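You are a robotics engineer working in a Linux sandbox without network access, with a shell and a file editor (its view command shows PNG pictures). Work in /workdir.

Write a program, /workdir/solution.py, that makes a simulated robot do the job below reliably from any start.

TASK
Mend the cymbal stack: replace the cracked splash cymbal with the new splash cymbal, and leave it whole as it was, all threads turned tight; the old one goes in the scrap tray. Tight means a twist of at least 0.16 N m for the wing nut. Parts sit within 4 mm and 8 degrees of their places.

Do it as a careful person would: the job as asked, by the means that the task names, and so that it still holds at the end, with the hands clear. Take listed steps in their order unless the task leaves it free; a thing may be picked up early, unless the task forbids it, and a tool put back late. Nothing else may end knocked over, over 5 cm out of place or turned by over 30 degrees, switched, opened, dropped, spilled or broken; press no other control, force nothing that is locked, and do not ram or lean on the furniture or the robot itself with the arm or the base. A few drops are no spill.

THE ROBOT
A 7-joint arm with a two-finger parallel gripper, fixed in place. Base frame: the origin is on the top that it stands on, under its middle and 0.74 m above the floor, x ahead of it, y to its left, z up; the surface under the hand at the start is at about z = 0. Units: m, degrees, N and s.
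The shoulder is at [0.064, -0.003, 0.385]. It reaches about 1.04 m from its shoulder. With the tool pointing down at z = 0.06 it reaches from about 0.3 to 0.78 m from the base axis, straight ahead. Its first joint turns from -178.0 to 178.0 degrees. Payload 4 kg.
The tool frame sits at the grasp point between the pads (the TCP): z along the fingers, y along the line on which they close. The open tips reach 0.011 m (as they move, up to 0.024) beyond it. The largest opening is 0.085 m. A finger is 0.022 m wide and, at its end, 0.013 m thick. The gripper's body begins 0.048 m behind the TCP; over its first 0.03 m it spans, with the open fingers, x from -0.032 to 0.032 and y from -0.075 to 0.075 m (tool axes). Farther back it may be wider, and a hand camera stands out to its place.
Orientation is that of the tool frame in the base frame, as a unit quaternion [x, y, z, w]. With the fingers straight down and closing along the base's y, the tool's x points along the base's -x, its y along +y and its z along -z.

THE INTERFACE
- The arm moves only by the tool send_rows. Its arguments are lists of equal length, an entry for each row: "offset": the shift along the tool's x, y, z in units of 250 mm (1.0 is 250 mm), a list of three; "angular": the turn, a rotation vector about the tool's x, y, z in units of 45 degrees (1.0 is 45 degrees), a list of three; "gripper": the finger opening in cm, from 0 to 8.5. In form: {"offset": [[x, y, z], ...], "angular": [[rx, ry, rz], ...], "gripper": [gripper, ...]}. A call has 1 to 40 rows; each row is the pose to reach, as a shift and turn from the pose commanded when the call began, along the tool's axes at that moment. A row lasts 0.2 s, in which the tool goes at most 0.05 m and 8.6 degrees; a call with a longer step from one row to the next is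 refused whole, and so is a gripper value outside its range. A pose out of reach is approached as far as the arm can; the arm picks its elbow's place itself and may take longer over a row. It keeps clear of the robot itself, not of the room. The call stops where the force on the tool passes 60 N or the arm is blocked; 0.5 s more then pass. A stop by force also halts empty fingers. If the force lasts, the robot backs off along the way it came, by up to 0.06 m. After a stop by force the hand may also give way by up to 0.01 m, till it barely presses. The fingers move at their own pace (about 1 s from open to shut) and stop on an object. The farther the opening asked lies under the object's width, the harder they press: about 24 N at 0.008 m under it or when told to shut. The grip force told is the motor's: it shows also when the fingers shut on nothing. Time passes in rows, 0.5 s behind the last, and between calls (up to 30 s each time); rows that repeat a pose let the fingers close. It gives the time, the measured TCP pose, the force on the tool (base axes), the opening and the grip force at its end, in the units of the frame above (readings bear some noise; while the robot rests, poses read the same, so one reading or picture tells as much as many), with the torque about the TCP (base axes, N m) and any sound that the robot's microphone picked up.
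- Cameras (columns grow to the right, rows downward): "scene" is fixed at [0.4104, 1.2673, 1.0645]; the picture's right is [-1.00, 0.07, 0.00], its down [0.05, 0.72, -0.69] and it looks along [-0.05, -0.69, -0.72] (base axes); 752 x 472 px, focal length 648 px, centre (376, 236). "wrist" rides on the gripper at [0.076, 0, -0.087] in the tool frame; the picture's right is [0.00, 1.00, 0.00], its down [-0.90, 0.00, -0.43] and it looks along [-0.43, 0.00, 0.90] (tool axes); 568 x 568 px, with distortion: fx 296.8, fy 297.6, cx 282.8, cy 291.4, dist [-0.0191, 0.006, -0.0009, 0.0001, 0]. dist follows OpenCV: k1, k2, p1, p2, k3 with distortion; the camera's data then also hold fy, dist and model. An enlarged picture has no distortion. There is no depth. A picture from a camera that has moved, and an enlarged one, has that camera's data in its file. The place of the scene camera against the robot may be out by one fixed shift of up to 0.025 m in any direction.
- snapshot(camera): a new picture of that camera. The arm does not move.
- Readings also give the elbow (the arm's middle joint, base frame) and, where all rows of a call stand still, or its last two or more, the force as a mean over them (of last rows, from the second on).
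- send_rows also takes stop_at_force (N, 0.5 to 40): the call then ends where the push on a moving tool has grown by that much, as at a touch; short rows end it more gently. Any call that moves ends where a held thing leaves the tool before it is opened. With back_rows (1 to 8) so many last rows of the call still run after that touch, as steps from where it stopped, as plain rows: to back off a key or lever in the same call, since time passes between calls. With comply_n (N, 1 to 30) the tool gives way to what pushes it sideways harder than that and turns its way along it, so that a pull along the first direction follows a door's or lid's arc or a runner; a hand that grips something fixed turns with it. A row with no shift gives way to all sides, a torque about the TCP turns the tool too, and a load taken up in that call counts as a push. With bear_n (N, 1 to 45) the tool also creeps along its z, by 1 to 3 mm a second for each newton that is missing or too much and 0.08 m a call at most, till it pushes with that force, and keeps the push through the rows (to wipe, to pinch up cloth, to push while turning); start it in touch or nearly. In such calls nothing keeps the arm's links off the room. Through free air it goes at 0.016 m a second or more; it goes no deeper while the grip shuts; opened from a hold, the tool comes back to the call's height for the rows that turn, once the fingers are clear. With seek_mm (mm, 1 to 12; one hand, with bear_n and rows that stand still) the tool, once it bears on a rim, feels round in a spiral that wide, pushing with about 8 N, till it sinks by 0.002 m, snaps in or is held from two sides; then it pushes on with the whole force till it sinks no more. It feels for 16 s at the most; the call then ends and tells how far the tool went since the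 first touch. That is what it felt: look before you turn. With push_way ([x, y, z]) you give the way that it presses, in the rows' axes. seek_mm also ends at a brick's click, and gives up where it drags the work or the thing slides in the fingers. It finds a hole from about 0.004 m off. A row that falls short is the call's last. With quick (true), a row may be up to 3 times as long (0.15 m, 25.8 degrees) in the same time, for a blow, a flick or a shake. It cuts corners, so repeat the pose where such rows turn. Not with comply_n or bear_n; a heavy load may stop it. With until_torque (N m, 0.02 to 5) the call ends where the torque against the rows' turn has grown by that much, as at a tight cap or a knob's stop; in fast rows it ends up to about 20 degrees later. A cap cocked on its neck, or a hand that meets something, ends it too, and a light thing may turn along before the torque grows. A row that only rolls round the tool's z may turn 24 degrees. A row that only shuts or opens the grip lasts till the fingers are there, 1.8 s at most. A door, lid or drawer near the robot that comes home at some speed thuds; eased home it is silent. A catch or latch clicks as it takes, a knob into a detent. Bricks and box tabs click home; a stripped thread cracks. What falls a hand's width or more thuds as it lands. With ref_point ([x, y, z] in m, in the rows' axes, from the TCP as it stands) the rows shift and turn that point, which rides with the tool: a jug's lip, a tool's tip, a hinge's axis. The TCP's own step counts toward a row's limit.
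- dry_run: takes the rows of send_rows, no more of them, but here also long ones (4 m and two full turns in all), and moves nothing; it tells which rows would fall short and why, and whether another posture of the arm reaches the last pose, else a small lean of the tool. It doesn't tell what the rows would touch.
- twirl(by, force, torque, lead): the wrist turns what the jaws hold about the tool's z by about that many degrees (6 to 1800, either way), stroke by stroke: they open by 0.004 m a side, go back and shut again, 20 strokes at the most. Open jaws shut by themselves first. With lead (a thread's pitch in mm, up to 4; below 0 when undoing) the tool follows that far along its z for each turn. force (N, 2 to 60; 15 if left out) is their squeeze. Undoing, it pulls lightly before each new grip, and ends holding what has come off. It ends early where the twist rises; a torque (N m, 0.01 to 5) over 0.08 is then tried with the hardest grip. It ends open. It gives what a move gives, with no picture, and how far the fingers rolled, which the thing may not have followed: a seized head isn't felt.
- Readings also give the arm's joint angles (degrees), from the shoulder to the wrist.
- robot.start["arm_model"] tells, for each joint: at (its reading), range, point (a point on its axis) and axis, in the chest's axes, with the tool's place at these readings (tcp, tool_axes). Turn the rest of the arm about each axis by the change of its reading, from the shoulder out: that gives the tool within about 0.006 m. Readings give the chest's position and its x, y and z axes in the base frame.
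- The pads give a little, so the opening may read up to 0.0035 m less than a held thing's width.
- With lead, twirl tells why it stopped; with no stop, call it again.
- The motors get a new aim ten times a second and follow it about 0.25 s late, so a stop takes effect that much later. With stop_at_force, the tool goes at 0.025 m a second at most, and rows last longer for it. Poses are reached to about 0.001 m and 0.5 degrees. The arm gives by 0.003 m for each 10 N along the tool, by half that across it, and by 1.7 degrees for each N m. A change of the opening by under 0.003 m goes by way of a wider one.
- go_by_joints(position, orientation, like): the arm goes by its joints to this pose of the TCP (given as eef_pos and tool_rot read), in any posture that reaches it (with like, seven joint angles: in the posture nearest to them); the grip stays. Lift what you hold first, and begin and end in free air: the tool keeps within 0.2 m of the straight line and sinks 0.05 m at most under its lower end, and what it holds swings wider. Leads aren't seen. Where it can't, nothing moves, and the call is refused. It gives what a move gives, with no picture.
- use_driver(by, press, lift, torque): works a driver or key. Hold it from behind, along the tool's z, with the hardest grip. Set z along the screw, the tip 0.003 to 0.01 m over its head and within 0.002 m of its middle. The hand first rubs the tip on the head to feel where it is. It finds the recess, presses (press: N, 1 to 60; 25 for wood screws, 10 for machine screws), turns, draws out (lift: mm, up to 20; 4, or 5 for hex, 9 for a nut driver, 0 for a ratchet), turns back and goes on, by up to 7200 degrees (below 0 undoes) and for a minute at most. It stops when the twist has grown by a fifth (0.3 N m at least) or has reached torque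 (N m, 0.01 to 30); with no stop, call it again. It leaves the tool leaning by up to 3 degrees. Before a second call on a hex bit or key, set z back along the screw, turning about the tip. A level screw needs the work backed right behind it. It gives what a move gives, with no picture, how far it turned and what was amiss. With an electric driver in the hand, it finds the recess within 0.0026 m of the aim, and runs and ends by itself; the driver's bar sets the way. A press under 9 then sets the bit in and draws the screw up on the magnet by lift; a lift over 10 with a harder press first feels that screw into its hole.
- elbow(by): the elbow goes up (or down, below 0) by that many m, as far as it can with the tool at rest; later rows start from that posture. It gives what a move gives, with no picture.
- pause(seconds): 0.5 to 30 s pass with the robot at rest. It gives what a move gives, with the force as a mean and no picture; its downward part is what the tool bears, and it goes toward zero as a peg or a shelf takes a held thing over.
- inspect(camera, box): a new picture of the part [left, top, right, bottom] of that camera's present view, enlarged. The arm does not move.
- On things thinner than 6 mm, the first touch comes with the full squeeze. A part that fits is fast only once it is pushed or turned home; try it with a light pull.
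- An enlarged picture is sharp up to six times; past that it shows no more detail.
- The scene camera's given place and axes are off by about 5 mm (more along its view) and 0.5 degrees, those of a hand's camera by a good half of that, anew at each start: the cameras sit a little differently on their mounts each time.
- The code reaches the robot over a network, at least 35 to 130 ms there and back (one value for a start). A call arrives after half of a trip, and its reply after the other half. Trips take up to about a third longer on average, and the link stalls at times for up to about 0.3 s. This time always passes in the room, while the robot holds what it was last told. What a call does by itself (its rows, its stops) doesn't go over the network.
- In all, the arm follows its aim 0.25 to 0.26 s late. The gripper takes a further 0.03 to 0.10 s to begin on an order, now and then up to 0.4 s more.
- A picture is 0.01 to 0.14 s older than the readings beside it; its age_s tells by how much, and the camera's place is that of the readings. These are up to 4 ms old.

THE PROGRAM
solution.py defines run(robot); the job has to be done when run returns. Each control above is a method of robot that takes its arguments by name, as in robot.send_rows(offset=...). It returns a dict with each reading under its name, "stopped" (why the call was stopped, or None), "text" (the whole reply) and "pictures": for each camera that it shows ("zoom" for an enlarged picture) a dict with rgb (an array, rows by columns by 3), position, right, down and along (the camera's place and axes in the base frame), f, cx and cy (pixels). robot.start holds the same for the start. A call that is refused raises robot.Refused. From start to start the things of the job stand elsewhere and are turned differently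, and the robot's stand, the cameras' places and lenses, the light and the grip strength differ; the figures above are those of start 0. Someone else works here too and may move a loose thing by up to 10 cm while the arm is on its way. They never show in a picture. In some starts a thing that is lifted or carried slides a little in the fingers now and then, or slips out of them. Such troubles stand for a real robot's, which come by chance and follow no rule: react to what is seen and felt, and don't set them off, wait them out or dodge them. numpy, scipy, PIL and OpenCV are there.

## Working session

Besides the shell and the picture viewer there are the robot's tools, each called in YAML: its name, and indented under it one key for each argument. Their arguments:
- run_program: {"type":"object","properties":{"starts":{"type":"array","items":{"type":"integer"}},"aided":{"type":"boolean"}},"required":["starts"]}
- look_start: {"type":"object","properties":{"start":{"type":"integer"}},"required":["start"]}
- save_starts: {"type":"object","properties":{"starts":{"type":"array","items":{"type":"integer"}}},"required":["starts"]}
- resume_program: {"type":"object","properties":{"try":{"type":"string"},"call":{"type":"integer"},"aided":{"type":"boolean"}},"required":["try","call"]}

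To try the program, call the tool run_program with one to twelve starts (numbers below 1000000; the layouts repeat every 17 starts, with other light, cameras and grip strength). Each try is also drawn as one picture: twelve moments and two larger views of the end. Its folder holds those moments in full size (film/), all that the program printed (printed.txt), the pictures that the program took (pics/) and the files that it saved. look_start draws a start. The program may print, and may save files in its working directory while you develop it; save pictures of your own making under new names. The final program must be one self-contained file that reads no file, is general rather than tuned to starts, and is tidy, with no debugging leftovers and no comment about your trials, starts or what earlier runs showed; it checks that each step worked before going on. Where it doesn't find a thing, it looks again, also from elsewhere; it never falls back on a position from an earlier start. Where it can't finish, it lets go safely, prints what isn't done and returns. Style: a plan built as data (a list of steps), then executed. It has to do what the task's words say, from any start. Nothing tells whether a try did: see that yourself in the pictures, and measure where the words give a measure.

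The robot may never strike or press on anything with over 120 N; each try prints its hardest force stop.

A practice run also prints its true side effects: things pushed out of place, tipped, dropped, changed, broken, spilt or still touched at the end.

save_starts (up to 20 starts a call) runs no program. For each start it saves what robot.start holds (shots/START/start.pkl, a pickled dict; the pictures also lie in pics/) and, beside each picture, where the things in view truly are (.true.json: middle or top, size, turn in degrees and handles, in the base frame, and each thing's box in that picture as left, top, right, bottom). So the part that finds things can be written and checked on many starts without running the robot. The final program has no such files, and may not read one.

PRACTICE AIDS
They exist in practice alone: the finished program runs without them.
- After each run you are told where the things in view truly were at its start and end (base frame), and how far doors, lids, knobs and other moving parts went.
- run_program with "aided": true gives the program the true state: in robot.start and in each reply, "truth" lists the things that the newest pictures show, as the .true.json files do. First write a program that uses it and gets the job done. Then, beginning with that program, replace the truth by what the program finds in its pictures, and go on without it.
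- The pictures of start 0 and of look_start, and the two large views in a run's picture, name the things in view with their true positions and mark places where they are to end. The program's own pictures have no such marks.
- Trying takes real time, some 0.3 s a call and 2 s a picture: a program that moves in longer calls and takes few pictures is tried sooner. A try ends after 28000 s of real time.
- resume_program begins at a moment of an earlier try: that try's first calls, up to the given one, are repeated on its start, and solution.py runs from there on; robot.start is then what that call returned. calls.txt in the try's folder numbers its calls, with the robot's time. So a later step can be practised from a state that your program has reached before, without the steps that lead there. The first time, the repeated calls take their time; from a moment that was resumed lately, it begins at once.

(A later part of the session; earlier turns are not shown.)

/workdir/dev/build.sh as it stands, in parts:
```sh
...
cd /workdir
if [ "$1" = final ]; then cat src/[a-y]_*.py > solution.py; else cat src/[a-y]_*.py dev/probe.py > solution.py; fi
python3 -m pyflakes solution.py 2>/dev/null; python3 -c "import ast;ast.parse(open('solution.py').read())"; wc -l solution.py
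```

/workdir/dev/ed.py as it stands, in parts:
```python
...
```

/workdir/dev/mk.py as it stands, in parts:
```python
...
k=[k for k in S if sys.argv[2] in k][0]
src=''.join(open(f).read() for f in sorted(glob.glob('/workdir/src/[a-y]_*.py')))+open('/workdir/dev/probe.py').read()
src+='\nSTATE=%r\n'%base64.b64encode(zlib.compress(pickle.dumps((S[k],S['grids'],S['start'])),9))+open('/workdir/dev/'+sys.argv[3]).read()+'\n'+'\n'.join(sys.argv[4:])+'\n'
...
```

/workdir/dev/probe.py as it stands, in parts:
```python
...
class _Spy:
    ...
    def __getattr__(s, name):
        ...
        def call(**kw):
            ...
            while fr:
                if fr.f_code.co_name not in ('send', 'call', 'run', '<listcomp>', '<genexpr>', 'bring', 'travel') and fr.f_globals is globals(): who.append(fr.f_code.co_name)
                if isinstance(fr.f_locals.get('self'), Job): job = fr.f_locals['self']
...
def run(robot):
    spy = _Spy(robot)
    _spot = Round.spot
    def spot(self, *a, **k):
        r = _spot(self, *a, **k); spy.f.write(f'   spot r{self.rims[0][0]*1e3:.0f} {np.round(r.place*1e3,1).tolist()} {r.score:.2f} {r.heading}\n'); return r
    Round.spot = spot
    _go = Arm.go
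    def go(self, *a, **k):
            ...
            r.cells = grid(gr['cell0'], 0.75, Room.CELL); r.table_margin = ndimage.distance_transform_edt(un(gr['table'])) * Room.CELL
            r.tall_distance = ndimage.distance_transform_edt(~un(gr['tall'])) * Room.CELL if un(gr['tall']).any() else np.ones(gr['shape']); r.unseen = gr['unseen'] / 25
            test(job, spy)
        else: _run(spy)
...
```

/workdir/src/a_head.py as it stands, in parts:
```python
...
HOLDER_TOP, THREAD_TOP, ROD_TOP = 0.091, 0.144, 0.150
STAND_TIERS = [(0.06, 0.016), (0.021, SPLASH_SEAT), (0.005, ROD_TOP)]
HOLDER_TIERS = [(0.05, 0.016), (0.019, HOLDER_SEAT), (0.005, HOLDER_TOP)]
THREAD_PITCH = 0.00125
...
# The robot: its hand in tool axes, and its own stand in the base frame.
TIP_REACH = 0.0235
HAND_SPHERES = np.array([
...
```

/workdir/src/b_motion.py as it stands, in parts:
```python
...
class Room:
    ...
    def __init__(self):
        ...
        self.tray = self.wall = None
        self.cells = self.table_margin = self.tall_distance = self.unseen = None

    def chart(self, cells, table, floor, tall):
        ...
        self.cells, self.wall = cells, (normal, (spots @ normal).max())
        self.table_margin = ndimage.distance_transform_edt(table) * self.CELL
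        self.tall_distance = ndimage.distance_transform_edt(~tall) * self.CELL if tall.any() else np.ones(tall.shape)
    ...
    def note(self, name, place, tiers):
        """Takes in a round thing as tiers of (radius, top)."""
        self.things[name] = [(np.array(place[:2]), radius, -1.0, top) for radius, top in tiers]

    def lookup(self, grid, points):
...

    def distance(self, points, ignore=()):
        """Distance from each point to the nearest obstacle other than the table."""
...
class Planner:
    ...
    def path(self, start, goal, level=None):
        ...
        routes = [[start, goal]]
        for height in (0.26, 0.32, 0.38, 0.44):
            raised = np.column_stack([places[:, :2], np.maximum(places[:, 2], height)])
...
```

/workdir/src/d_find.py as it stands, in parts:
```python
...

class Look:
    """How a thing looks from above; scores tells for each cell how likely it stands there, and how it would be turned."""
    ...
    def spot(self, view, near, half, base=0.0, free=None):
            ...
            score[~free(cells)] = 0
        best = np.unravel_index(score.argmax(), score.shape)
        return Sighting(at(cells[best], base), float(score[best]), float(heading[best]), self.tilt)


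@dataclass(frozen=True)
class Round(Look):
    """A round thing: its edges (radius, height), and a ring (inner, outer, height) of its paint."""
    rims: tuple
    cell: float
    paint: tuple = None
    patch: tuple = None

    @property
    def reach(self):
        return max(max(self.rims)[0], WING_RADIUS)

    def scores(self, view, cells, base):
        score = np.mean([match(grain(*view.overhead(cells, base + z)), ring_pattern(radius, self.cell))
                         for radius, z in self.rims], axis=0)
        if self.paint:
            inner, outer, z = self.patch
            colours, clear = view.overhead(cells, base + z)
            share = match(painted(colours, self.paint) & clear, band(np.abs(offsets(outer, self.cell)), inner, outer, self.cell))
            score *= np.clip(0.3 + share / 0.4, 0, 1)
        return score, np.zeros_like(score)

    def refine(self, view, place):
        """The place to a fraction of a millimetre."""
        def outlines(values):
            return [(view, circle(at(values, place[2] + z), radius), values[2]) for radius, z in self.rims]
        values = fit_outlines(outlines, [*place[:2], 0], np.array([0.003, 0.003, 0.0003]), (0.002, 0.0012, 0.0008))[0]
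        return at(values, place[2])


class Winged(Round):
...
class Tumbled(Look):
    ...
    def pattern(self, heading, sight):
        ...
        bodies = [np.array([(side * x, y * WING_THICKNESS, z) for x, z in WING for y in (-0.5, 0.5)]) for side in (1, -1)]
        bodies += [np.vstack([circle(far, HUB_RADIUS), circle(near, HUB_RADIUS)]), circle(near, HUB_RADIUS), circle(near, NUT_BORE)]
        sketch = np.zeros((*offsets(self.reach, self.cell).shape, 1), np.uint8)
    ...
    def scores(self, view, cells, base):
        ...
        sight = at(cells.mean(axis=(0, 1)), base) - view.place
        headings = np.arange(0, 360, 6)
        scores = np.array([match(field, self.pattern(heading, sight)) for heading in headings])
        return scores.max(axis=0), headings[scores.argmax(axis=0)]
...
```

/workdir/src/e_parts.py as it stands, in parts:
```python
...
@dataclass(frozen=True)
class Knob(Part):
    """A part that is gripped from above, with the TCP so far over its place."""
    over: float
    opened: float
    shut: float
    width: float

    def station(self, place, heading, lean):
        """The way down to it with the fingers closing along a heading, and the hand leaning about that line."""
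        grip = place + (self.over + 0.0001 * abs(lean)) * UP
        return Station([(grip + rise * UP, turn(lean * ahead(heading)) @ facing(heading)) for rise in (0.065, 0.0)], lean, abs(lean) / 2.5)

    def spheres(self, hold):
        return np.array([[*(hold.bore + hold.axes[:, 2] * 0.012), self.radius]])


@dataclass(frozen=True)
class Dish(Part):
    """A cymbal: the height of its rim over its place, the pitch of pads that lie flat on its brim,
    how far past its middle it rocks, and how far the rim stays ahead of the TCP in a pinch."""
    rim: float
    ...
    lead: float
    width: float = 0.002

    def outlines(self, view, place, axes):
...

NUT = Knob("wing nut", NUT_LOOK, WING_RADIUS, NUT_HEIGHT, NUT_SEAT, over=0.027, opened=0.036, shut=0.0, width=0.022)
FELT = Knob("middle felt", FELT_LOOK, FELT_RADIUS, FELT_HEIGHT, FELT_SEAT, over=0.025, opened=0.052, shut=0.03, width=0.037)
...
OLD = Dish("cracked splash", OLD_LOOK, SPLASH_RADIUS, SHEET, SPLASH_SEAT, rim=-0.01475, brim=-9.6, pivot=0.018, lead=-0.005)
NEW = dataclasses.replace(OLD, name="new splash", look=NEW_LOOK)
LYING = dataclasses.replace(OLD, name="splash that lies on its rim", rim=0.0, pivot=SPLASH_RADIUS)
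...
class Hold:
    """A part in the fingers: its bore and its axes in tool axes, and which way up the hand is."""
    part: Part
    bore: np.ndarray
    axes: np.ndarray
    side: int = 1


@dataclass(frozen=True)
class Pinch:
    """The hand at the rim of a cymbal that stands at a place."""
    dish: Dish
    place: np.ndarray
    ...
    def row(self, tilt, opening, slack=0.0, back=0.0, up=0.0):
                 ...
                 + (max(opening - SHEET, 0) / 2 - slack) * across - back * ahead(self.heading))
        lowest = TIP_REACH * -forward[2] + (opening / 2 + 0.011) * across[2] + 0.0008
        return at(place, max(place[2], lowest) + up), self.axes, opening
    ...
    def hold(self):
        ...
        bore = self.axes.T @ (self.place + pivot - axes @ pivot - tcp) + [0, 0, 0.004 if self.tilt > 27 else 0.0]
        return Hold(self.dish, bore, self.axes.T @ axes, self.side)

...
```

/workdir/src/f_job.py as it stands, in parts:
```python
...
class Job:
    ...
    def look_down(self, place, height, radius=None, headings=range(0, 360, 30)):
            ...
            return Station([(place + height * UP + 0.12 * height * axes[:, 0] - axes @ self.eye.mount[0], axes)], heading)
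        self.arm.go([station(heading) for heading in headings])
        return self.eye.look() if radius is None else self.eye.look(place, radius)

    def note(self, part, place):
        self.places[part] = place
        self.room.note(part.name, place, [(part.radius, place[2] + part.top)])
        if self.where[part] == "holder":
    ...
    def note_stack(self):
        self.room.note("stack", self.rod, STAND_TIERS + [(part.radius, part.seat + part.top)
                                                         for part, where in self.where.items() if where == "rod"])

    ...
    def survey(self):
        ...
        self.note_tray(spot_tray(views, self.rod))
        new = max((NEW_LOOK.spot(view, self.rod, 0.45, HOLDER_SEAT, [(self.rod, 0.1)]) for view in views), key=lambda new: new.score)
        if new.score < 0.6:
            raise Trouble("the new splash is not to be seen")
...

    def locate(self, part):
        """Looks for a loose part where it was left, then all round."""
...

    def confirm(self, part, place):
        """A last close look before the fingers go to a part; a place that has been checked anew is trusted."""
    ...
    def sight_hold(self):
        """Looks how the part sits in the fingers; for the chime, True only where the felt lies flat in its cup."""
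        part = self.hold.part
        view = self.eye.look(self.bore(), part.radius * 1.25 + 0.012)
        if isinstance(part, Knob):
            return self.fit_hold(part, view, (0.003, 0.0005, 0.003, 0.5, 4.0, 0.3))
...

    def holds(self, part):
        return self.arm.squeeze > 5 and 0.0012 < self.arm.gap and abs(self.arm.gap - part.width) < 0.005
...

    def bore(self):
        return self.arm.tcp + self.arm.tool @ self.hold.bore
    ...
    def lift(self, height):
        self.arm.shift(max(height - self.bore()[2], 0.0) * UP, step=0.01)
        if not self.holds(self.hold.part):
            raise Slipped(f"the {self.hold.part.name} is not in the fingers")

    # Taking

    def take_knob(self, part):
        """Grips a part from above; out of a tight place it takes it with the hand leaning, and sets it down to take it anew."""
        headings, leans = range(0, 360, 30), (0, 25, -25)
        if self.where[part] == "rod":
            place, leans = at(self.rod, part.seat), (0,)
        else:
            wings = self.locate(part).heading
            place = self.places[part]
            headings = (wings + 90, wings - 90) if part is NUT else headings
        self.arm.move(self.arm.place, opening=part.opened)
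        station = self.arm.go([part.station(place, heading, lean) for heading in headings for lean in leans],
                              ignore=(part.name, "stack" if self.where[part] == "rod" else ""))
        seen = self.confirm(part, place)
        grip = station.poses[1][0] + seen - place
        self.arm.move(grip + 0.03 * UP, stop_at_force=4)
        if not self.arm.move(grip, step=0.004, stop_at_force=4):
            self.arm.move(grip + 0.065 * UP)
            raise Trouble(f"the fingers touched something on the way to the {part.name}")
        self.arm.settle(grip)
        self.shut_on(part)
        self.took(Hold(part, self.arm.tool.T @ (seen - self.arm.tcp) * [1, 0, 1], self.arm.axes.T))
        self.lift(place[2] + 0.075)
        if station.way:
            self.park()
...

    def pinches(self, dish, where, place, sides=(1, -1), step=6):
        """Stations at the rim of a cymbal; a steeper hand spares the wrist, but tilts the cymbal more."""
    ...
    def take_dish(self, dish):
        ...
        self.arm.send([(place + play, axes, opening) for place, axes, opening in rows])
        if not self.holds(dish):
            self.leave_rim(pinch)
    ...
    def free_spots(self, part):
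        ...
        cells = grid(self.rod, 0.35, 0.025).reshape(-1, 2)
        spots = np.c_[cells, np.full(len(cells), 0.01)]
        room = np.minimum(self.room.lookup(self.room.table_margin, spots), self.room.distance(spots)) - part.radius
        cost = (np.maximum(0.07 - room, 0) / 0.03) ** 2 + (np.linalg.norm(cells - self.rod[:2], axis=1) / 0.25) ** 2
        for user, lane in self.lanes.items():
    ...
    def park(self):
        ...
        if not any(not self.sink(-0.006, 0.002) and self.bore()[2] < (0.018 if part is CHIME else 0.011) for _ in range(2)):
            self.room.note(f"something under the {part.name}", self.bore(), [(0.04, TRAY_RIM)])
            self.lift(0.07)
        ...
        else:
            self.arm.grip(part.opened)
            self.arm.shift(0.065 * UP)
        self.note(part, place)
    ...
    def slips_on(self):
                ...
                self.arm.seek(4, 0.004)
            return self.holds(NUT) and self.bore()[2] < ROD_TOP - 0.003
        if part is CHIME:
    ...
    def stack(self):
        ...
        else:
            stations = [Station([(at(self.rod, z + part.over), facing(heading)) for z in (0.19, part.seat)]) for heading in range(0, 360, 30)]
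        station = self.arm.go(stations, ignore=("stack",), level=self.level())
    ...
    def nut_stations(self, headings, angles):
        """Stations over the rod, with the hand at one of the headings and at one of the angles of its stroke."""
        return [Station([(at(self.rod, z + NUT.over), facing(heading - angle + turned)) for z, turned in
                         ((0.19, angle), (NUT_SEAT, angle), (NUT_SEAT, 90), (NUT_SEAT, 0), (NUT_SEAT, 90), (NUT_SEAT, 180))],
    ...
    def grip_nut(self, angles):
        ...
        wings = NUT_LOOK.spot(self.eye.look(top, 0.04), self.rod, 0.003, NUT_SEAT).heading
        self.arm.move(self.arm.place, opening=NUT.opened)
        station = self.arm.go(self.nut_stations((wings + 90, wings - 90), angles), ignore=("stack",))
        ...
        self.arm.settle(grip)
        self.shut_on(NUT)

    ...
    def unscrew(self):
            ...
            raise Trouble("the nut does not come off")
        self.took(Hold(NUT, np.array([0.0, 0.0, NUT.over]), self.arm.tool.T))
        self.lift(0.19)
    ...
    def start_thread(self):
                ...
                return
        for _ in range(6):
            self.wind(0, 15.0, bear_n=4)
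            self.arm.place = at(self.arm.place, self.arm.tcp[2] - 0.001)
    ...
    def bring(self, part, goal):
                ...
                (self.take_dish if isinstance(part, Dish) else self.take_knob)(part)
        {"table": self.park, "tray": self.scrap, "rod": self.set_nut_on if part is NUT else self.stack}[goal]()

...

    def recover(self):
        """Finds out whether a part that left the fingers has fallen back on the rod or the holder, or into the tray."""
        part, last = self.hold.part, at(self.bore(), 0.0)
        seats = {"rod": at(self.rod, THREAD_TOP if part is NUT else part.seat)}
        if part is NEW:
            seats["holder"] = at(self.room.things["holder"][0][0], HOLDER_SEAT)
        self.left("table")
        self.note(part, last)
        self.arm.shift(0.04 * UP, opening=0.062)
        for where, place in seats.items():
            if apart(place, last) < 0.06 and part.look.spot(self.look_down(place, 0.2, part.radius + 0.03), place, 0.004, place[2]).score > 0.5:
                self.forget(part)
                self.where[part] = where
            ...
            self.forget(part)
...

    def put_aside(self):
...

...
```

```bash
cd /workdir; cp -r src /workdir/dev/src_032; python3 - <<'E'
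import sys,re; sys.path.insert(0,'dev')
from ed import *
edit('d_find.py','headings = np.arange(0, 360, 6)\n        scores = np.array','headings = np.arange(0, 360, 8)\n        scores = np.array',
 'np.vstack([circle(far, HUB_RADIUS), circle(near, HUB_RADIUS)]), circle(near, HUB_RADIUS), circle(near, NUT_BORE)]','np.vstack([circle(far, HUB_RADIUS), circle(near, HUB_RADIUS)]), circle(near, HUB_RADIUS), circle(near, NUT_BORE)]')
edit('a_head.py','TIP_REACH = 0.0235','TIP_REACH, FINGER_HALF = 0.0235, 0.011',
 'STAND_TIERS = [(0.06, 0.016), (0.021, SPLASH_SEAT), (0.005, ROD_TOP)]\nHOLDER_TIERS = [(0.05, 0.016), (0.019, HOLDER_SEAT), (0.005, HOLDER_TOP)]',
 'STAND_TIERS = [(0.06, 0.0, 0.016), (0.021, 0.0, SPLASH_SEAT), (0.005, 0.0, ROD_TOP)]\nHOLDER_TIERS = [(0.05, 0.0, 0.016), (0.019, 0.0, HOLDER_SEAT), (0.005, 0.0, HOLDER_TOP)]')
edit('b_motion.py','''as tiers of (radius, top)."""
        self.things[name] = [(np.array(place[:2]), radius, -1.0, top) for radius, top in tiers]
''','''as tiers of (radius, foot, top)."""
        self.things[name] = [(np.array(place[:2]), *tier) for tier in tiers]
''','self.cells = self.table_margin = self.tall_distance = self.unseen = None','self.cells = self.table_top = self.table_margin = self.tall_distance = self.unseen = None',
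'''        self.table_margin = ndimage.distance''','''        outline = cv2.convexHull(np.argwhere(table)[:, ::-1].astype(np.int32))
        self.table_top = cv2.fillConvexPoly(np.zeros(table.shape, np.float32), outline, 1.0)
        self.table_margin = ndimage.distance''',
'''    def distance(self, points, ignore=()):''','''    def vacant(self, cells, ignore):
        """Where there is table or tray, and nothing that is known stands on it."""
        points = np.insert(cells, 2, 0.01, axis=-1)
        return (self.lookup(self.table_top, points) > 0.5) & (self.distance(points, ("tray", *ignore)) > 0.002)

    def distance(self, points, ignore=()):''')
between('e_parts.py','@dataclass(frozen=True)\nclass Part:','    def outlines','''@dataclass(frozen=True)
class Grasp:
    """A way to grip: the opening before it, the one asked in it, and the gap that it leaves.

    From above, the TCP is so far over the part's place, and the fingers close along its heading plus one of the swings.
    """
    opened: float
    shut: float
    width: float
    over: float = 0.0
    swings: tuple = ()


BY_HUB = Grasp(0.036, 0.0, 0.022, 0.027, (90, 270))
BY_WING_TIPS = Grasp(0.068, 0.0, 0.047, 0.022, (0, 180))
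BY_SIDES = Grasp(0.052, 0.03, 0.037, 0.025, tuple(range(0, 360, 30)))
BY_RIM = Grasp(0.022, 0.0, 0.002)


@dataclass(frozen=True)
class Part:
    """A part with a bore; its place is the middle of the bore's lower end."""
    name: str
    look: Round
    grasp: Grasp
    radius: float
    top: float
    seat: float

''')
between('e_parts.py','@dataclass(frozen=True)\nclass Knob','    def spheres(self, hold):\n        return np.array','''class Knob(Part):
    """A part that is gripped from above."""

    def station(self, sighting, grasp, swing, lean):
        """The way down to it with the hand leaning about the closing line; about that line a tumbled part is then righted."""
        heading = sighting.heading + swing
        axes = turn(lean * ahead(heading)) @ facing(heading)
        grip = sighting.place + (grasp.over - TIP_REACH) * UP - axes @ [-np.sign(lean) * FINGER_HALF, 0, TIP_REACH]
        righting = np.clip(lean - sighting.tilt * ahead(swing)[0], -25, 50) - lean
        upright = (turn(righting * ahead(heading)) @ axes).T
        bore = axes.T @ (sighting.place - grip) - 0.0002 * abs(righting) * upright[:, 2]
        hold = Hold(self, grasp, bore, upright, makeshift=lean != 0 or grasp is not self.grasp)
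        cost = abs(lean) / 2.5 + (sighting.tilt - abs(righting)) / 1.5 + 8 * (grasp is not self.grasp)
        return Station([(grip - back * axes[:, 2], axes) for back in (0.075, 0.0)], hold, cost)

    def stations(self, sighting, leans):
        grasps = [self.grasp] * (not sighting.tilt) + [BY_WING_TIPS] * (self is NUT)
        return [self.station(sighting, grasp, swing, lean) for grasp in grasps for swing in grasp.swings for lean in leans]

''')
between('e_parts.py','NUT = Knob','NEW = dataclasses','''NUT = Knob("wing nut", NUT_LOOK, BY_HUB, WING_RADIUS, NUT_HEIGHT, NUT_SEAT)
FELT = Knob("middle felt", FELT_LOOK, BY_SIDES, FELT_RADIUS, FELT_HEIGHT, FELT_SEAT)
CHIME = Dish("chime", CHIME_LOOK, BY_RIM, CHIME_RADIUS, CHIME_HEIGHT, CHIME_SEAT, rim=0.0193, brim=16.0, pivot=CHIME_FOOT, lead=0.005)
OLD = Dish("cracked splash", OLD_LOOK, BY_RIM, SPLASH_RADIUS, SHEET, SPLASH_SEAT, rim=-0.01475, brim=-9.6, pivot=0.018, lead=-0.005)
''')
edit('e_parts.py','    width: float = 0.002\n','','''    """A part in the fingers: its bore and its axes in tool axes, and which way up the hand is."""
    part: Part
    bore: np.ndarray
    axes: np.ndarray
    side: int = 1
''','''    """A part in the fingers: its bore and its axes in tool axes, and which way up the hand is.

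    A makeshift hold will do to set the part down, but not to put it on the rod.
    """
    part: Part
    grasp: Grasp
    bore: np.ndarray
    axes: np.ndarray
    side: int = 1
    makeshift: bool = False
''','return Hold(self.dish, bore,','return Hold(self.dish, BY_RIM, bore,','(opening / 2 + 0.011)','(opening / 2 + 0.011)')
f='f_job.py'
edit(f,'''        self.arm.go([station(heading) for heading in headings])
        return self.eye.look() if''','''        self.arm.go([station(heading) for heading in headings])
        return self.eye.look() if''',
'[(part.radius, place[2] + part.top)]','[(part.radius, 0.0, place[2] + part.top)]',
'''STAND_TIERS + [(part.radius, part.seat + part.top)
''','''STAND_TIERS + [(part.radius, part.seat - SPLASH_HEIGHT, part.seat + part.top)
''','[(0.04, TRAY_RIM)]','[(0.04, 0.0, TRAY_RIM)]',
'''        new = max((NEW_LOOK.spot(view, self.rod, 0.45, HOLDER_SEAT, [(self.rod, 0.1)]) for view in views), key=lambda new: new.score)
''','''        new = best(NEW_LOOK.spot(view, self.rod, 0.45, HOLDER_SEAT, lambda cells: np.linalg.norm(cells - self.rod[:2], axis=2) > 0.1)
                   for view in views)
''',
'''        spots = np.c_[cells, np.full(len(cells), 0.01)]
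        room = np.minimum(self.room.lookup(self.room.table_margin, spots), self.room.distance(spots)) - part.radius
''','''        gaps = [self.room.distance(np.insert(cells, 2, z, axis=1)) for z in (0.01, SPLASH_SEAT)]
        room = np.min([self.room.lookup(self.room.table_margin, cells), *gaps], axis=0) - part.radius
''')
edit('d_find.py','''class Look:''','''def best(sightings):
    return max(sightings, key=lambda sighting: sighting.score)


class Look:''','''        best = np.unravel_index(score.argmax(), score.shape)
        return Sighting(at(cells[best], base), float(score[best]), float(heading[best]), self.tilt)''','''        peak = np.unravel_index(score.argmax(), score.shape)
        return Sighting(at(cells[peak], base), float(score[peak]), float(heading[peak]), self.tilt)''')
between(f,'    def locate(self','    def confirm','''    def make_out(self, part, view, near):
        """The part as a picture shows it; where it is not right at the place, the likeliest spot is looked at enlarged."""
        def free(cells):
            return self.room.vacant(cells, (part.name, self.where[part]))

        sighting = part.look.spot(view, near, 0.01, near[2])
        if sighting.score < 0.6:
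            looks = NUT_RESTS if part is NUT else [part.look]
            guess = best(look.spot(view, near, 0.125, near[2], free) for look in looks)
            view = self.eye.look(guess.place, part.radius + 0.03)
            sighting = best(look.spot(view, guess.place, 0.015, near[2], free) for look in looks)
        if not sighting.tilt:
            sighting.place = part.look.refine(view, sighting.place)
        return sighting

    def locate(self, part):
        """Looks for a loose part where it was left, then from the other side, then all over the table."""
        last = at(self.places[part], HOLDER_SEAT if self.where[part] == "holder" else 0.0)
        cells = grid(last, 0.34, 0.17).reshape(-1, 2)
        cells = sorted(cells[self.room.lookup(self.room.table_top, cells) > 0.5], key=lambda cell: apart(cell, last))
        doubtful, sure = (0.36, 0.44) if part is NUT else (0.5, 0.5)
        sighting = Sighting(last, 0.0)
        for number, near in enumerate([last] + [at(cell, last[2]) for cell in cells]):
            about = round(heading_of(self.arm.tool[:, 1])) + 180
            try:
                view = self.look_down(near, 0.34, 0.125 + part.radius, range(about - 90, about + (91 if number == 1 else 270), 30))
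            except Trouble:
                continue
            sighting = best([sighting, self.make_out(part, view, near)])
            if sighting.score > sure:
                break
        if sighting.score < doubtful:
            raise Trouble(f"the {part.name} is not to be seen")
        self.note(part, sighting.place)
        return sighting

''')
between(f,'    def holds(self','    def bore','''    def holds(self, grasp):
        return self.arm.squeeze > 5 and 0.0012 < self.arm.gap and abs(self.arm.gap - grasp.width) < 0.005

    def shut_on(self, part, grasp):
        self.arm.grip(grasp.shut)
        if not self.holds(grasp):
            self.arm.grip(max(grasp.opened, 0.062))
            self.arm.shift(-0.05 * self.arm.axes[:, 2])
            raise Trouble(f"the fingers missed the {part.name}")

    def check_hold(self):
        if not self.holds(self.hold.grasp):
            raise Slipped(f"the {self.hold.part.name} is not in the fingers")

''')
edit(f,'''        if not self.holds(self.hold.part):
            raise Slipped(f"the {self.hold.part.name} is not in the fingers")

    # Taking''','''        self.check_hold()

    # Taking''','''        if not self.holds(self.hold.part):
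            raise Slipped(f"the {self.hold.part.name} is not in the fingers")
        self.left(where)''','''        self.check_hold()
        self.left(where)''')
between(f,'    def take_knob','    def pinches','''    def take_knob(self, part):
        """Grips a part from above; where the place is tight, or the part has tumbled, with the hand leaning."""
        if self.where[part] == "rod":
            sighting, leans, ignore = Sighting(at(self.rod, part.seat), 1.0), (0,), "stack"
        else:
            sighting, leans, ignore = self.locate(part), (0, 25, -25, 45), part.name
        station = self.arm.go(part.stations(sighting, leans), ignore=(ignore,))
        (ready, axes), (grip, _), hold = *station.poses, station.way
        self.arm.move(ready, opening=hold.grasp.opened)
        if not sighting.tilt:
            grip = grip + self.confirm(part, sighting.place) - sighting.place
        self.arm.move(grip - 0.03 * axes[:, 2], stop_at_force=4)
        if not self.arm.move(grip, step=0.004, stop_at_force=4):
            self.arm.move(ready)
            raise Trouble(f"the fingers touched something on the way to the {part.name}")
        self.arm.settle(grip)
        self.shut_on(part, hold.grasp)
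        hold.bore += axes.T @ (grip - self.arm.tcp) * [1, 0, 1]
        self.took(hold)
        self.arm.shift(-0.075 * axes[:, 2], step=0.01)
        self.check_hold()

''')
s=open('src/'+f).read()
s=s.replace('self.holds(dish)','self.holds(BY_RIM)').replace('self.holds(NUT)','self.holds(BY_HUB)').replace('self.shut_on(NUT)','self.shut_on(NUT, BY_HUB)').replace('NUT.over','BY_HUB.over').replace('NUT.opened','BY_HUB.opened')
s=s.replace('part.over','part.grasp.over').replace('Hold(NUT, np.array','Hold(NUT, BY_HUB, np.array').replace('not self.holds(self.hold.part))','not self.holds(self.hold.grasp))')
s=s.replace('''            self.arm.grip(part.opened)
            self.arm.move(at(self.rod, 0.22))''','''            self.arm.grip(hold.grasp.opened)
            self.arm.move(at(self.rod, 0.22))''').replace('''            self.arm.grip(part.opened)
            self.arm.shift(0.065''','''            self.arm.grip(grasp.opened)
            self.arm.shift(0.065''').replace('''        part = self.hold.part
        if part in (OLD, NEW):
            stations = [station for spot''','''        part, grasp = self.hold.part, self.hold.grasp
        if part in (OLD, NEW):
            stations = [station for spot''')
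open('src/'+f,'w').write(s)
edit(f,'''        {"table": self.park,''','''        if self.hold.makeshift:
            self.park()
            raise Trouble(f"the {part.name} had to be set down to be taken anew")
        {"table": self.park,''','''            self.forget(part)
            self.where[part] = "tray"
''','''            self.forget(part)
            self.where[part] = "tray"
''','for _ in range(6):\n            try:','for _ in range(8):\n            try:')
edit('b_motion.py','for height in (0.26, 0.32, 0.38, 0.44):','for height in (0.22, 0.26, 0.32, 0.38, 0.44):')
E
grep -n "best\b" src/*.py | grep -v "best(" | head -30; sed -i 's/\[a-y\]_\*.py dev/[a-y]_*.py dev/' dev/build.sh; dev/build.sh
```

```text
src/b_motion.py:162:        """The stations that the arm can work at, each with its best posture, the best first; a tight squeeze comes last."""
src/b_motion.py:190:            best = i * count + np.argmin(cost[i * count:(i + 1) * count])
src/b_motion.py:191:            if np.isfinite(cost[best]):
src/b_motion.py:192:                ranked.append(Station(station.poses, station.way, cost[best], first[best]))
src/b_motion.py:310:        """Goes to the first pose of the best station that it finds a way to, and returns that station."""
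src/c_view.py:91:        rows, best = np.arange(len(pixels)), rating.argmax(axis=1) + 1
src/c_view.py:92:        before, peak, after = (slope[rows, best + k] for k in (-1, 0, 1))
src/c_view.py:93:        offset = steps[best] + 0.25 * (after - before) / np.maximum(2 * peak - before - after, 1e-6) * (rating.max(axis=1) > 0)
src/d_find.py:24:        """The best place for the thing within a square, at that height, and where free(cells) allows."""
src/d_find.py:190:    best = (0.0, np.array(near[:2]), 0.0)
src/d_find.py:194:        if score.max() > best[0]:
src/d_find.py:195:            best = (float(score.max()), cells[score > score.max() - 0.004].mean(0), heading)
src/d_find.py:196:    return Sighting(at(best[1], 0.0), best[0], best[2])
src/f_job.py:332:            best = min(options, key=lambda option: (-len(option), sum(station.cost for station in option)))
src/f_job.py:333:            if best:
src/f_job.py:334:                self.sides[dish], self.lanes[dish] = best[0].way.side, np.vstack([self.lane(station) for station in best])
1853 solution.py
```

```bash
cd /workdir; sed -i -E 's/\bbest\(/likeliest(/g' src/*.py; python3 - <<'E'
import sys,re; sys.path.insert(0,'dev')
from ed import *
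f='f_job.py'
between(f,'    def recover','    def put_aside','''    def recover(self):
        """Finds out where a part that left the fingers has fallen: back on the rod or the holder, into the tray or on the table."""
        part, last = self.hold.part, at(self.bore(), 0.0)
        seats = {"rod": at(self.rod, THREAD_TOP if part is NUT else part.seat)}
        if part is NEW:
            seats["holder"] = at(self.room.things["holder"][0][0], HOLDER_SEAT)
        self.left("astray" if isinstance(part, Knob) else "table")
        self.note(part, last)
        self.arm.shift(0.04 * UP, opening=0.062)
        for where, place in seats.items():
            if apart(place, last) < 0.06 and part.look.spot(self.look_down(place, 0.2, part.radius + 0.03), place, 0.004, place[2]).score > 0.5:
                self.forget(part)
                self.where[part] = where
                return self.note_stack() if where == "rod" else self.note(part, place)
        if part is OLD and self.lies_in_tray(self.look_down(at(self.room.tray[0], 0.0), 0.36)):
            self.forget(part)
            self.where[part] = "tray"
        elif part is CHIME:
            self.locate(part)

''')
p='dev/probe.py'; s=open(p).read()
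s=s.replace("""    _spot = Round.spot
    def spot(self, *a, **k):
        r = _spot(self, *a, **k); spy.f.write(f'   spot r{self.rims[0][0]*1e3:.0f} {np.round(r.place*1e3,1).tolist()} {r.score:.2f} {r.heading}\\n'); return r
    Round.spot = spot""","""    _spot = Look.spot
    def spot(self, *a, **k):
        r = _spot(self, *a, **k); spy.f.write('   spot ' + (f'r{self.rims[0][0]*1e3:.0f}' if hasattr(self, 'rims') else f't{self.tilt:.0f}/{self.roll:.0f}') + f' {np.round(r.place*1e3,1).tolist()} {r.score:.2f} {r.heading}\\n'); return r
    Look.spot = spot""")
s=s.replace("r.unseen = gr['unseen'] / 25","r.unseen = gr['unseen'] / 25\n            r.table_top = cv2.fillConvexPoly(np.zeros(gr['shape'], np.float32), cv2.convexHull(np.argwhere(un(gr['table']))[:, ::-1].astype(np.int32)), 1.0); job.note_stack()")
s=s.replace("'bring', 'travel')","'bring', 'travel', 'att', 'test')")
open(p,'w').write(s)
E
cat > dev/x3.py <<'E'
def tru(spy, key):
    return [t for t in (spy.last.get('truth') or []) if key in t['name']]
def test(job, spy):
    arm = job.arm; rnd = np.random.default_rng(SEED)
    home = job.places[NUT].copy()
    _loc = Job.locate
    def loc(self, part):
        s = _loc(self, part); t = tru(spy, 'nut')
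        print(f'  seen t{s.tilt:.0f} h{s.heading:.0f} s{s.score:.2f} r{apart(s.place, self.rod)*1e3:.0f}', t and f"true t{t[0]['tilt']} y{t[0]['yaw']:.0f} off {apart(t[0]['centre'], s.place)*1e3:.0f}")
        return s
    Job.locate = loc
    def get(self):
        if self.hold is None: self.take_knob(NUT)
        if self.hold.makeshift: self.park(); raise Trouble('anew')
    for i in range(N):
        if not job.attempt('take', get): return
        if i == N - 1: break
        print('drop', i)
        pitch = rnd.uniform(10, 45)
        arm.go([Station([(at(home, z), facing(h, p, s))], cost=z * 50 + abs(p - pitch) / 5 + rnd.random() * 3) for h in range(0, 360, 20) for s in (1, -1) for z in (0.07, 0.09, 0.11) for p in (10, 20, 30, 45)])
        arm.grip(0.06); arm.shift(-0.04 * arm.axes[:, 2]); job.recover()
    job.park()
E
python3 dev/mk.py 032_start63 "take off the chime" x3.py "N=5; SEED=1"
```

```text
take off the chime with the top felt call 107 130081
```

resume_program:
  try: "032_start63"
  call: 107
  aided: true

```text
start 63: the program ran to its end; ended at 531 s after 50 calls; force stops 0; side effects: none; picture: runs/040_start63/film.png
truly, at the start (base frame, m): cymbal stand middle [0.396, 0.354, 0.075], turned -135.0 degrees; new splash cymbal middle [0.255, 0.2, 0.074], turned -112.0 degrees; cup chime middle [0.396, 0.353, 0.131], turned -135.0 degrees; cymbal felt middle [0.396, 0.353, 0.129], turned -135.0 degrees; wing nut middle [0.396, 0.354, 0.147], turned -135.0 degrees; cracked splash cymbal middle [0.396, 0.354, 0.101], turned -135.0 degrees; scrap tray top [0.664, 0.452, 0.004], turned -128.0 degrees
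truly, at the end (base frame, m): cymbal stand middle [0.396, 0.353, 0.075], turned -135.0 degrees; new splash cymbal middle [0.255, 0.2, 0.074], turned -112.0 degrees; cup chime middle [0.396, 0.353, 0.131], turned -135.0 degrees; cymbal felt middle [0.396, 0.353, 0.129], turned -135.0 degrees; wing nut middle [0.5, 0.401, 0.01], turned 133.0 degrees; cracked splash cymbal middle [0.396, 0.354, 0.101], turned -135.0 degrees; scrap tray top [0.664, 0.452, 0.004], turned -129.0 degrees; scrap tray middle [0.664, 0.452, 0.013], turned -129.0 degrees; cymbal holder middle [0.255, 0.2, 0.046], turned -112.0 degrees
  seen t0 h72 s0.80 r202 true t0 y-109 off 1
drop 0
  seen t90 h320 s0.50 r245 true t90 y136 off 5
take: the part left the fingers
  seen t90 h312 s0.59 r108 true t90 y133 off 7
take: no clear way for the arm
  seen t90 h312 s0.54 r109 true t90 y133 off 6
take: no clear way for the arm
  seen t90 h312 s0.54 r109 true t90 y133 off 6
take: no clear way for the arm
  seen t90 h312 s0.53 r109 true t90 y133 off 5
take: no clear way for the arm
  seen t90 h312 s0.54 r108 true t90 y133 off 6
take: no clear way for the arm
  seen t90 h312 s0.53 r108 true t90 y133 off 6
take: no clear way for the arm
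  seen t90 h312 s0.54 r109 true t90 y133 off 6
take: no clear way for the arm
```

```bash
cd /workdir; W=200 dev/tr.sh 040_start63 14 36 'spot t|spot r'; python3 dev/pics.py 040_start63 2,3,4,5,6 400 | cut -c1-80
```

```text
14 246 go>go [572.1,253.9,90.3] h-80 F[0.9,0.6,-0.2] T-0.04 g22.1/30 q[48,88,2,31,42,102,-44] dq2 
 go cost 8.5 of 432 cpu 0.3
15 248 grip [572.1,253.9,90.3] h-80 F[-0.1,0.1,-0.1] T-0.01 g60.1/0 
16 248 shift [565.4,286.7,108.2] h-80 F[0.0,-0.3,0.1] T-0.02 g60.1/0 
17 250 recover [566.0,287.6,149.7] h-80 F[-0.1,0.3,-0.5] T0.01 g62.2/0 
18 252 attempt>get>take_knob>loc>locate>look_down [573.0,280.7,176.9] h-107 F[0.4,0.4,0.2] T-0.01 g62.2/0 q[41,64,2,48,21,87,-60] dq0 
19 254 attempt>get>take_knob>loc>locate>look_down [544.9,291.8,250.2] h-140 F[-1.8,-0.9,-1.2] T0.0 g62.2/0 q[31,42,0,74,0,64,-81] dq0 
 go cost 0.2 of 12 cpu 0.0
20 254 attempt>get>take_knob>loc>locate>look_down>look [544.9,291.8,250.2] h-140 F[-1.8,-0.9,-1.2] T0.0 g62.2/0 PIC2
21 254 attempt>get>take_knob>loc>locate>make_out>look [544.9,291.8,250.2] h-140 F[-1.8,-0.9,-1.2] T0.0 g62.2/0 PIC3
22 290 attempt>get>take_knob [587.7,202.2,91.6] h140 F[0.7,0.2,0.8] T0.01 g62.2/0 q[27,72,1,44,8,86,-158] dq1 
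 go cost 67.2 of 8 cpu 0.1
23 291 attempt>get>take_knob [587.9,202.1,92.4] h140 F[-0.1,0.2,0.2] T0.03 g68.1/0 
24 294 attempt>get>take_knob [575.2,186.9,50.9] h140 F[-0.8,-0.3,0.1] T0.04 g68.1/0 
25 296 attempt>get>take_knob [567.2,178.2,24.5] h140 F[0.1,0.5,-0.4] T-0.03 g68.1/0 
26 297 attempt>get>take_knob>shut_on>grip [567.7,178.6,24.7] h140 F[-0.1,-0.0,0.1] T0.0 g48.1/30 
27 299 attempt>get>take_knob [587.7,201.3,92.1] h140 F[0.5,-0.7,-1.1] T0.01 g48.1/29 
28 303 attempt>get>park [546.3,372.0,445.5] h-160 F[-2.5,0.8,0.9] T0.04 g0.8/1 q[52,36,-7,61,43,82,-140] dq9 heard: thud | stopped: the held thing left the tool; the commanded pose is now the measured
 TROUBLE ('the part left the fingers',)
29 304 attempt>recover [547.5,369.3,487.6] h-160 F[-0.2,0.1,-0.1] T-0.02 g57.1/0 
30 307 attempt>get>take_knob>loc>locate>look_down [566.2,413.3,249.8] h170 F[0.1,0.0,0.3] T-0.02 g61.7/0 q[40,55,1,47,-1,78,-138] dq1 
 go cost 0.1 of 12 cpu 0.1
31 307 attempt>get>take_knob>loc>locate>look_down>look [566.2,413.3,249.8] h170 F[0.1,0.0,0.3] T-0.02 g61.7/0 PIC4
32 307 attempt>get>take_knob>loc>locate>make_out>look [566.2,413.3,249.8] h170 F[0.1,0.0,0.3] T-0.02 g61.7/0 PIC5
 TROUBLE ('no clear way for the arm',)
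33 341 attempt>get>take_knob>loc>locate>look_down [501.6,433.8,250.6] h170 F[-0.5,-0.3,0.4] T-0.02 g61.7/0 q[45,49,2,59,-1,72,-144] dq2 
 go cost 0.0 of 12 cpu 0.0
34 341 attempt>get>take_knob>loc>locate>look_down>look [501.6,433.8,250.6] h170 F[-0.5,-0.3,0.4] T-0.02 g61.7/0 PIC6
35 341 attempt>get>take_knob>loc>locate>make_out>look [501.6,433.8,250.6] h170 F[-0.5,-0.3,0.4] T-0.02 g61.7/0 PIC7
 TROUBLE ('no clear way for the arm',)
36 373 attempt>get>take_knob>loc>locate>look_down [502.7,433.5,249.8] h170 F[0.2,0.2,-0.8] T0.03 g61.7/0 q[44,50,-1,58,1,72,-144] dq1 
 go cost 0.0 of 12 cpu 0.0
2 attempt>get>take_knob>loc>locate>look_down>look [544.9 291.8 250.2] [('new spl
3 attempt>get>take_knob>loc>locate>make_out>look [544.9 291.8 250.2] [('new spla
4 attempt>get>take_knob>loc>locate>look_down>look [566.2 413.3 249.8] [('new spl
5 attempt>get>take_knob>loc>locate>make_out>look [566.2 413.3 249.8] [('new spla
6 attempt>get>take_knob>loc>locate>look_down>look [501.6 433.8 250.6] [('new spl
```

View /workdir/v/m.png

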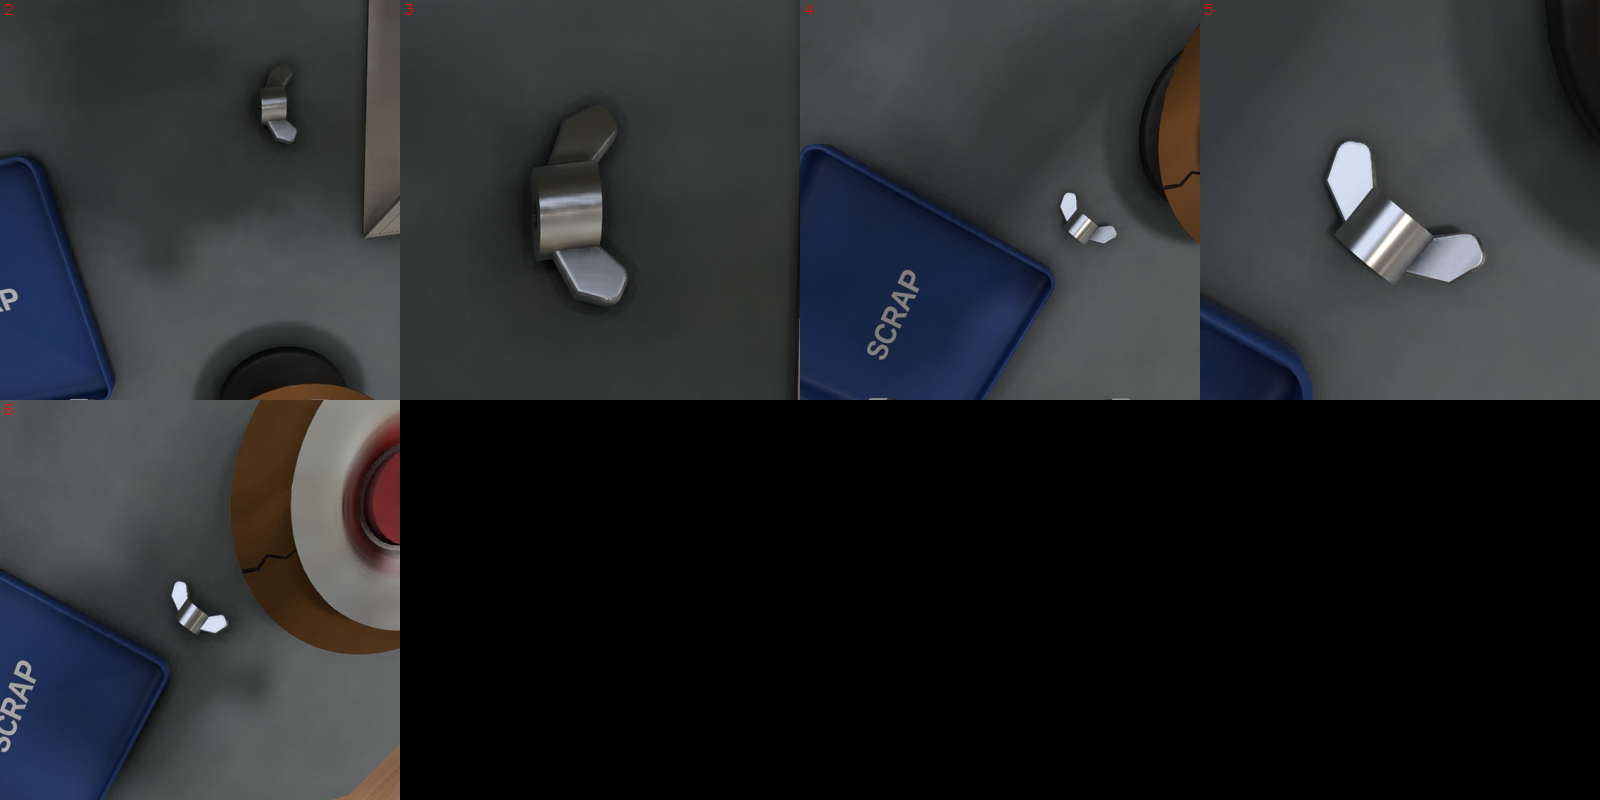

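```bash
cd /workdir; cat > dev/t36.py <<'E'
import sys; sys.path.insert(0,'/workdir/dev')
from lib import *
def resumed(run,base):
    S=pickle.load(open(f'/workdir/runs/{base}/states.pkl','rb')); gr=S['grids']; r=Room()
    un = lambda m: np.unpackbits(m)[:gr['shape'][0] * gr['shape'][1]].reshape(gr['shape']) > 0
    r.cells = grid(gr['cell0'], 0.75, Room.CELL); r.table_margin = ndimage.distance_transform_edt(un(gr['table'])) * Room.CELL
    r.tall_distance = ndimage.distance_transform_edt(~un(gr['tall'])) * Room.CELL; r.unseen = gr['unseen'] / 25
    return Planner(Chain(S['start']),r),pickle.load(open(f'/workdir/runs/{run}/gos.pkl','rb'))
def setup(pl,g):
    pl.room.things,pl.room.tray,pl.room.wall=g['things'],g['tray'],g['wall']; pl.load=g['load']
if __name__=='__main__':
    pl,G=resumed(sys.argv[1],sys.argv[2])
    for n in map(int,sys.argv[3].split(',')):
        g=[g for g in G if g['n']==n][-1]; setup(pl,g); ig=g['k'].get('ignore',())
        print('go at',n,len(g['stations']),ig)
        if len(g['stations'])<20:
          for poses,c in g['stations']:
            q,miss=pl.chain.postures(np.array([poses[0][0]]),np.array([poses[0][1]]),np.array([0])); q2,m2=pl.chain.follow(q,poses[1][0][None],poses[1][1][None])
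            cen,rad,l=pl.chain.spheres(q2,pl.load); gaps=pl.room.distance(cen,ig)[0]-rad
            print(f'c{c:.0f} z',poses[0][1][:,2].round(2),f'miss {miss[0]*1e3:.1f} {m2[0]*1e3:.1f} first {pl.clearance(q)[0]*1e3:.0f} work {gaps.min()*1e3:.0f}@{gaps.argmin()-l} slack {pl.chain.slack(q2)[0]:.0f}')
        R=pl.rank([Station(p,None,c) for p,c in g['stations']],g['joints'],ig)
        for s in R[:3]:
            route=pl.path(g['joints'],s.posture); print(f'{s.cost:.1f}',s.poses[0][0].round(3),s.poses[0][1][:,2].round(2),route and pl.chain.frames(np.array(route))[2].round(2).tolist(),pl.clearance(np.array([g['joints'],s.posture])).round(3))
E
python3 dev/t36.py 040_start63 032_start63 21,27,32
```

```text
go at 21 8 ('wing nut',)
c51 z [ 0. -0. -1.] miss 0.0 0.0 first -30 work -30@8 slack 59
c45 z [ 0.27  0.32 -0.91] miss 0.0 0.0 first -45 work -45@-3 slack 25
c78 z [-0.27 -0.32 -0.91] miss 0.0 0.0 first 41 work 21@8 slack 42
c39 z [ 0.45  0.54 -0.71] miss 0.0 0.0 first -45 work -50@-4 slack 1
c35 z [-0.  0. -1.] miss 0.0 0.0 first -30 work -30@7 slack 26
c61 z [-0.27 -0.32 -0.91] miss 0.0 0.0 first 29 work -2@7 slack 15
c28 z [ 0.27  0.32 -0.91] miss 0.0 0.0 first -45 work -45@-3 slack 36
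c83 z [-0.45 -0.54 -0.71] miss 241.8 55.9 first 32 work 35@-8 slack 8
67.2 [0.59 0.2  0.09] [-0.27 -0.32 -0.91] [[0.59, 0.2, 0.09]] [0.06 0.03]
79.8 [0.59 0.2  0.09] [-0.27 -0.32 -0.91] [[0.59, 0.2, 0.09]] [0.06 0.04]
go at 27 240 ()
2.9 [0.24 0.36 0.09] [ 0.59 -0.49 -0.64] [[0.52, 0.39, 0.53], [0.24, 0.36, 0.09]] [0.03 0.03]
3.0 [0.55 0.24 0.09] [ 0.07 -0.76 -0.64] [[0.55, 0.24, 0.09]] [0.03 0.03]
3.1 [0.57 0.21 0.09] [ 0.07 -0.76 -0.64] [[0.57, 0.21, 0.09]] [0.03 0.05]
go at 32 12 ()Traceback (most recent call last):
  File "/workdir/dev/t36.py", line 18, in <module>
    q,miss=pl.chain.postures(np.array([poses[0][0]]),np.array([poses[0][1]]),np.array([0])); q2,m2=pl.chain.follow(q,poses[1][0][None],poses[1][1][None])
                                                                                                                     ~~~~~^^^
IndexError: list index out of range
```

```bash
cd /workdir; sed -i "s/if g\['n'\]==n\]\[-1\]/if g['n']==n][0]/" dev/t36.py; python3 dev/t36.py 040_start63 032_start63 32; python3 - <<'E'
import sys; sys.path.insert(0,'/workdir/dev')
from t36 import *
import pickle
for run in ('032_start63','032_start71'):
    pl,G=resumed(run,run)
    for g in G:
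        if len(g['load'])==0: continue
        setup(pl,g); ig=g['k'].get('ignore',()); lev=g['k'].get('level')
        R=pl.rank([Station(p,None,c) for p,c in g['stations']],g['joints'],ig); out=[]
        for s in R[:6]:
            route=pl.path(g['joints'],s.posture,lev)
            if route is None: out.append('-'); continue
            rr=[g['joints']]+route; q=np.vstack([np.linspace(a,b,20) for a,b in zip(rr,rr[1:])]); P=pl.chain.frames(q)[2]
            out.append(f"{s.cost:.1f}:L{np.linalg.norm(np.diff(P,axis=0),axis=1).sum():.2f}/z{P[:,2].max():.2f}")
        print(run,g['n'],len(g['stations']),' '.join(out))
E
```

```text
go at 32 8 ('wing nut',)
c51 z [ 0. -0. -1.] miss 0.0 0.0 first 10 work -29@8 slack 62
c45 z [ 0.31  0.28 -0.91] miss 0.0 0.0 first -22 work -38@8 slack -3
c78 z [-0.31 -0.28 -0.91] miss 17.6 0.0 first 29 work 17@8 slack 18
c39 z [ 0.53  0.47 -0.71] miss 0.0 0.0 first -50 work -51@-1 slack -5
c35 z [-0.  0. -1.] miss 0.0 0.0 first 10 work -43@7 slack -5
c61 z [-0.31 -0.28 -0.91] miss 17.6 0.0 first 29 work -4@7 slack -5
c28 z [ 0.31  0.28 -0.91] miss 0.0 0.0 first -23 work -35@1 slack -2
c83 z [-0.53 -0.47 -0.71] miss 299.1 245.7 first -21 work -24@4 slack -16
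032_start63 99 240 0.9:L0.44/z0.26 0.9:L0.43/z0.26 1.1:L0.43/z0.26 1.1:L0.46/z0.26 1.1:L0.46/z0.26 1.1:L0.46/z0.26
032_start63 120 80 4.0:L0.26/z0.22 4.1:L0.25/z0.22 4.6:L0.24/z0.22 5.1:L0.23/z0.22 5.9:L0.18/z0.22 7.5:L0.19/z0.22
032_start63 134 240 3.5:L0.31/z0.22 3.9:L0.30/z0.21 4.1:L0.23/z0.22 4.1:L0.30/z0.21 4.5:L0.33/z0.21 4.6:L0.31/z0.21
032_start63 156 368 0.6:L0.31/z0.22 0.7:L0.32/z0.22 0.7:L0.40/z0.22 1.3:L0.31/z0.22 2.2:L0.27/z0.22 2.5:L0.28/z0.22
032_start63 180 102 1.9:L0.22/z0.22 2.3:L0.23/z0.22 2.7:L0.24/z0.22 3.2:L0.23/z0.22 3.2:L0.18/z0.20 3.3:L0.22/z0.22
032_start63 204 12 0.4:L0.21/z0.21 0.4:L0.21/z0.21 0.5:L0.21/z0.21 0.5:L0.21/z0.21 0.6:L0.21/z0.21 0.6:L0.21/z0.21
032_start63 239 51 1.7:L0.28/z0.22 1.7:L0.29/z0.22 1.7:L0.27/z0.22 1.7:L0.27/z0.22 1.9:L0.26/z0.22 2.2:L0.30/z0.22
032_start63 267 24 0.9:L0.32/z0.22 0.9:L0.32/z0.22 0.9:L0.32/z0.22 0.9:L0.32/z0.22 0.9:L0.32/z0.22 1.0:L0.32/z0.22
032_start71 96 240 0.9:L0.44/z0.26 1.0:L0.43/z0.26 1.1:L0.47/z0.26 1.1:L0.46/z0.26 1.1:L0.46/z0.26 1.2:L0.46/z0.26
032_start71 120 64 5.9:L0.27/z0.22 10.0:L0.26/z0.22 11.0:L0.35/z0.22 108.0:L0.71/z0.22
032_start71 140 240 3.3:L0.31/z0.22 3.6:L0.32/z0.21 3.8:L0.31/z0.22 4.1:L0.30/z0.21 4.1:L0.30/z0.21 4.2:L0.32/z0.21
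032_start71 158 376 0.7:L0.33/z0.22 0.8:L0.28/z0.18 0.9:L0.35/z0.22 2.6:L0.31/z0.22 2.8:L0.27/z0.22 2.9:L0.33/z0.22
032_start71 179 102 3.4:L0.15/z0.18 3.7:L0.21/z0.22 3.7:L0.15/z0.19 4.2:L0.15/z0.19 4.3:L0.21/z0.22 4.4:L0.21/z0.22
032_start71 201 12 0.4:L0.21/z0.21 0.4:L0.21/z0.21 0.5:L0.21/z0.21 0.5:L0.21/z0.21 0.6:L0.21/z0.21 0.6:L0.21/z0.21
032_start71 221 51 1.7:L0.27/z0.22 1.7:L0.27/z0.22 1.8:L0.29/z0.22 1.8:L0.28/z0.22 2.0:L0.26/z0.22 2.1:L0.38/z0.26
032_start71 257 240 0.7:L0.09/z0.11 0.8:L0.09/z0.11 0.8:L0.07/z0.11 1.0:L0.08/z0.11 1.0:L0.12/z0.11 1.0:L0.12/z0.11
032_start71 276 24 1.0:L0.32/z0.22 1.0:L0.32/z0.22 1.1:L0.32/z0.22 1.1:L0.32/z0.22 1.2:L0.32/z0.22 1.2:L0.32/z0.22
```

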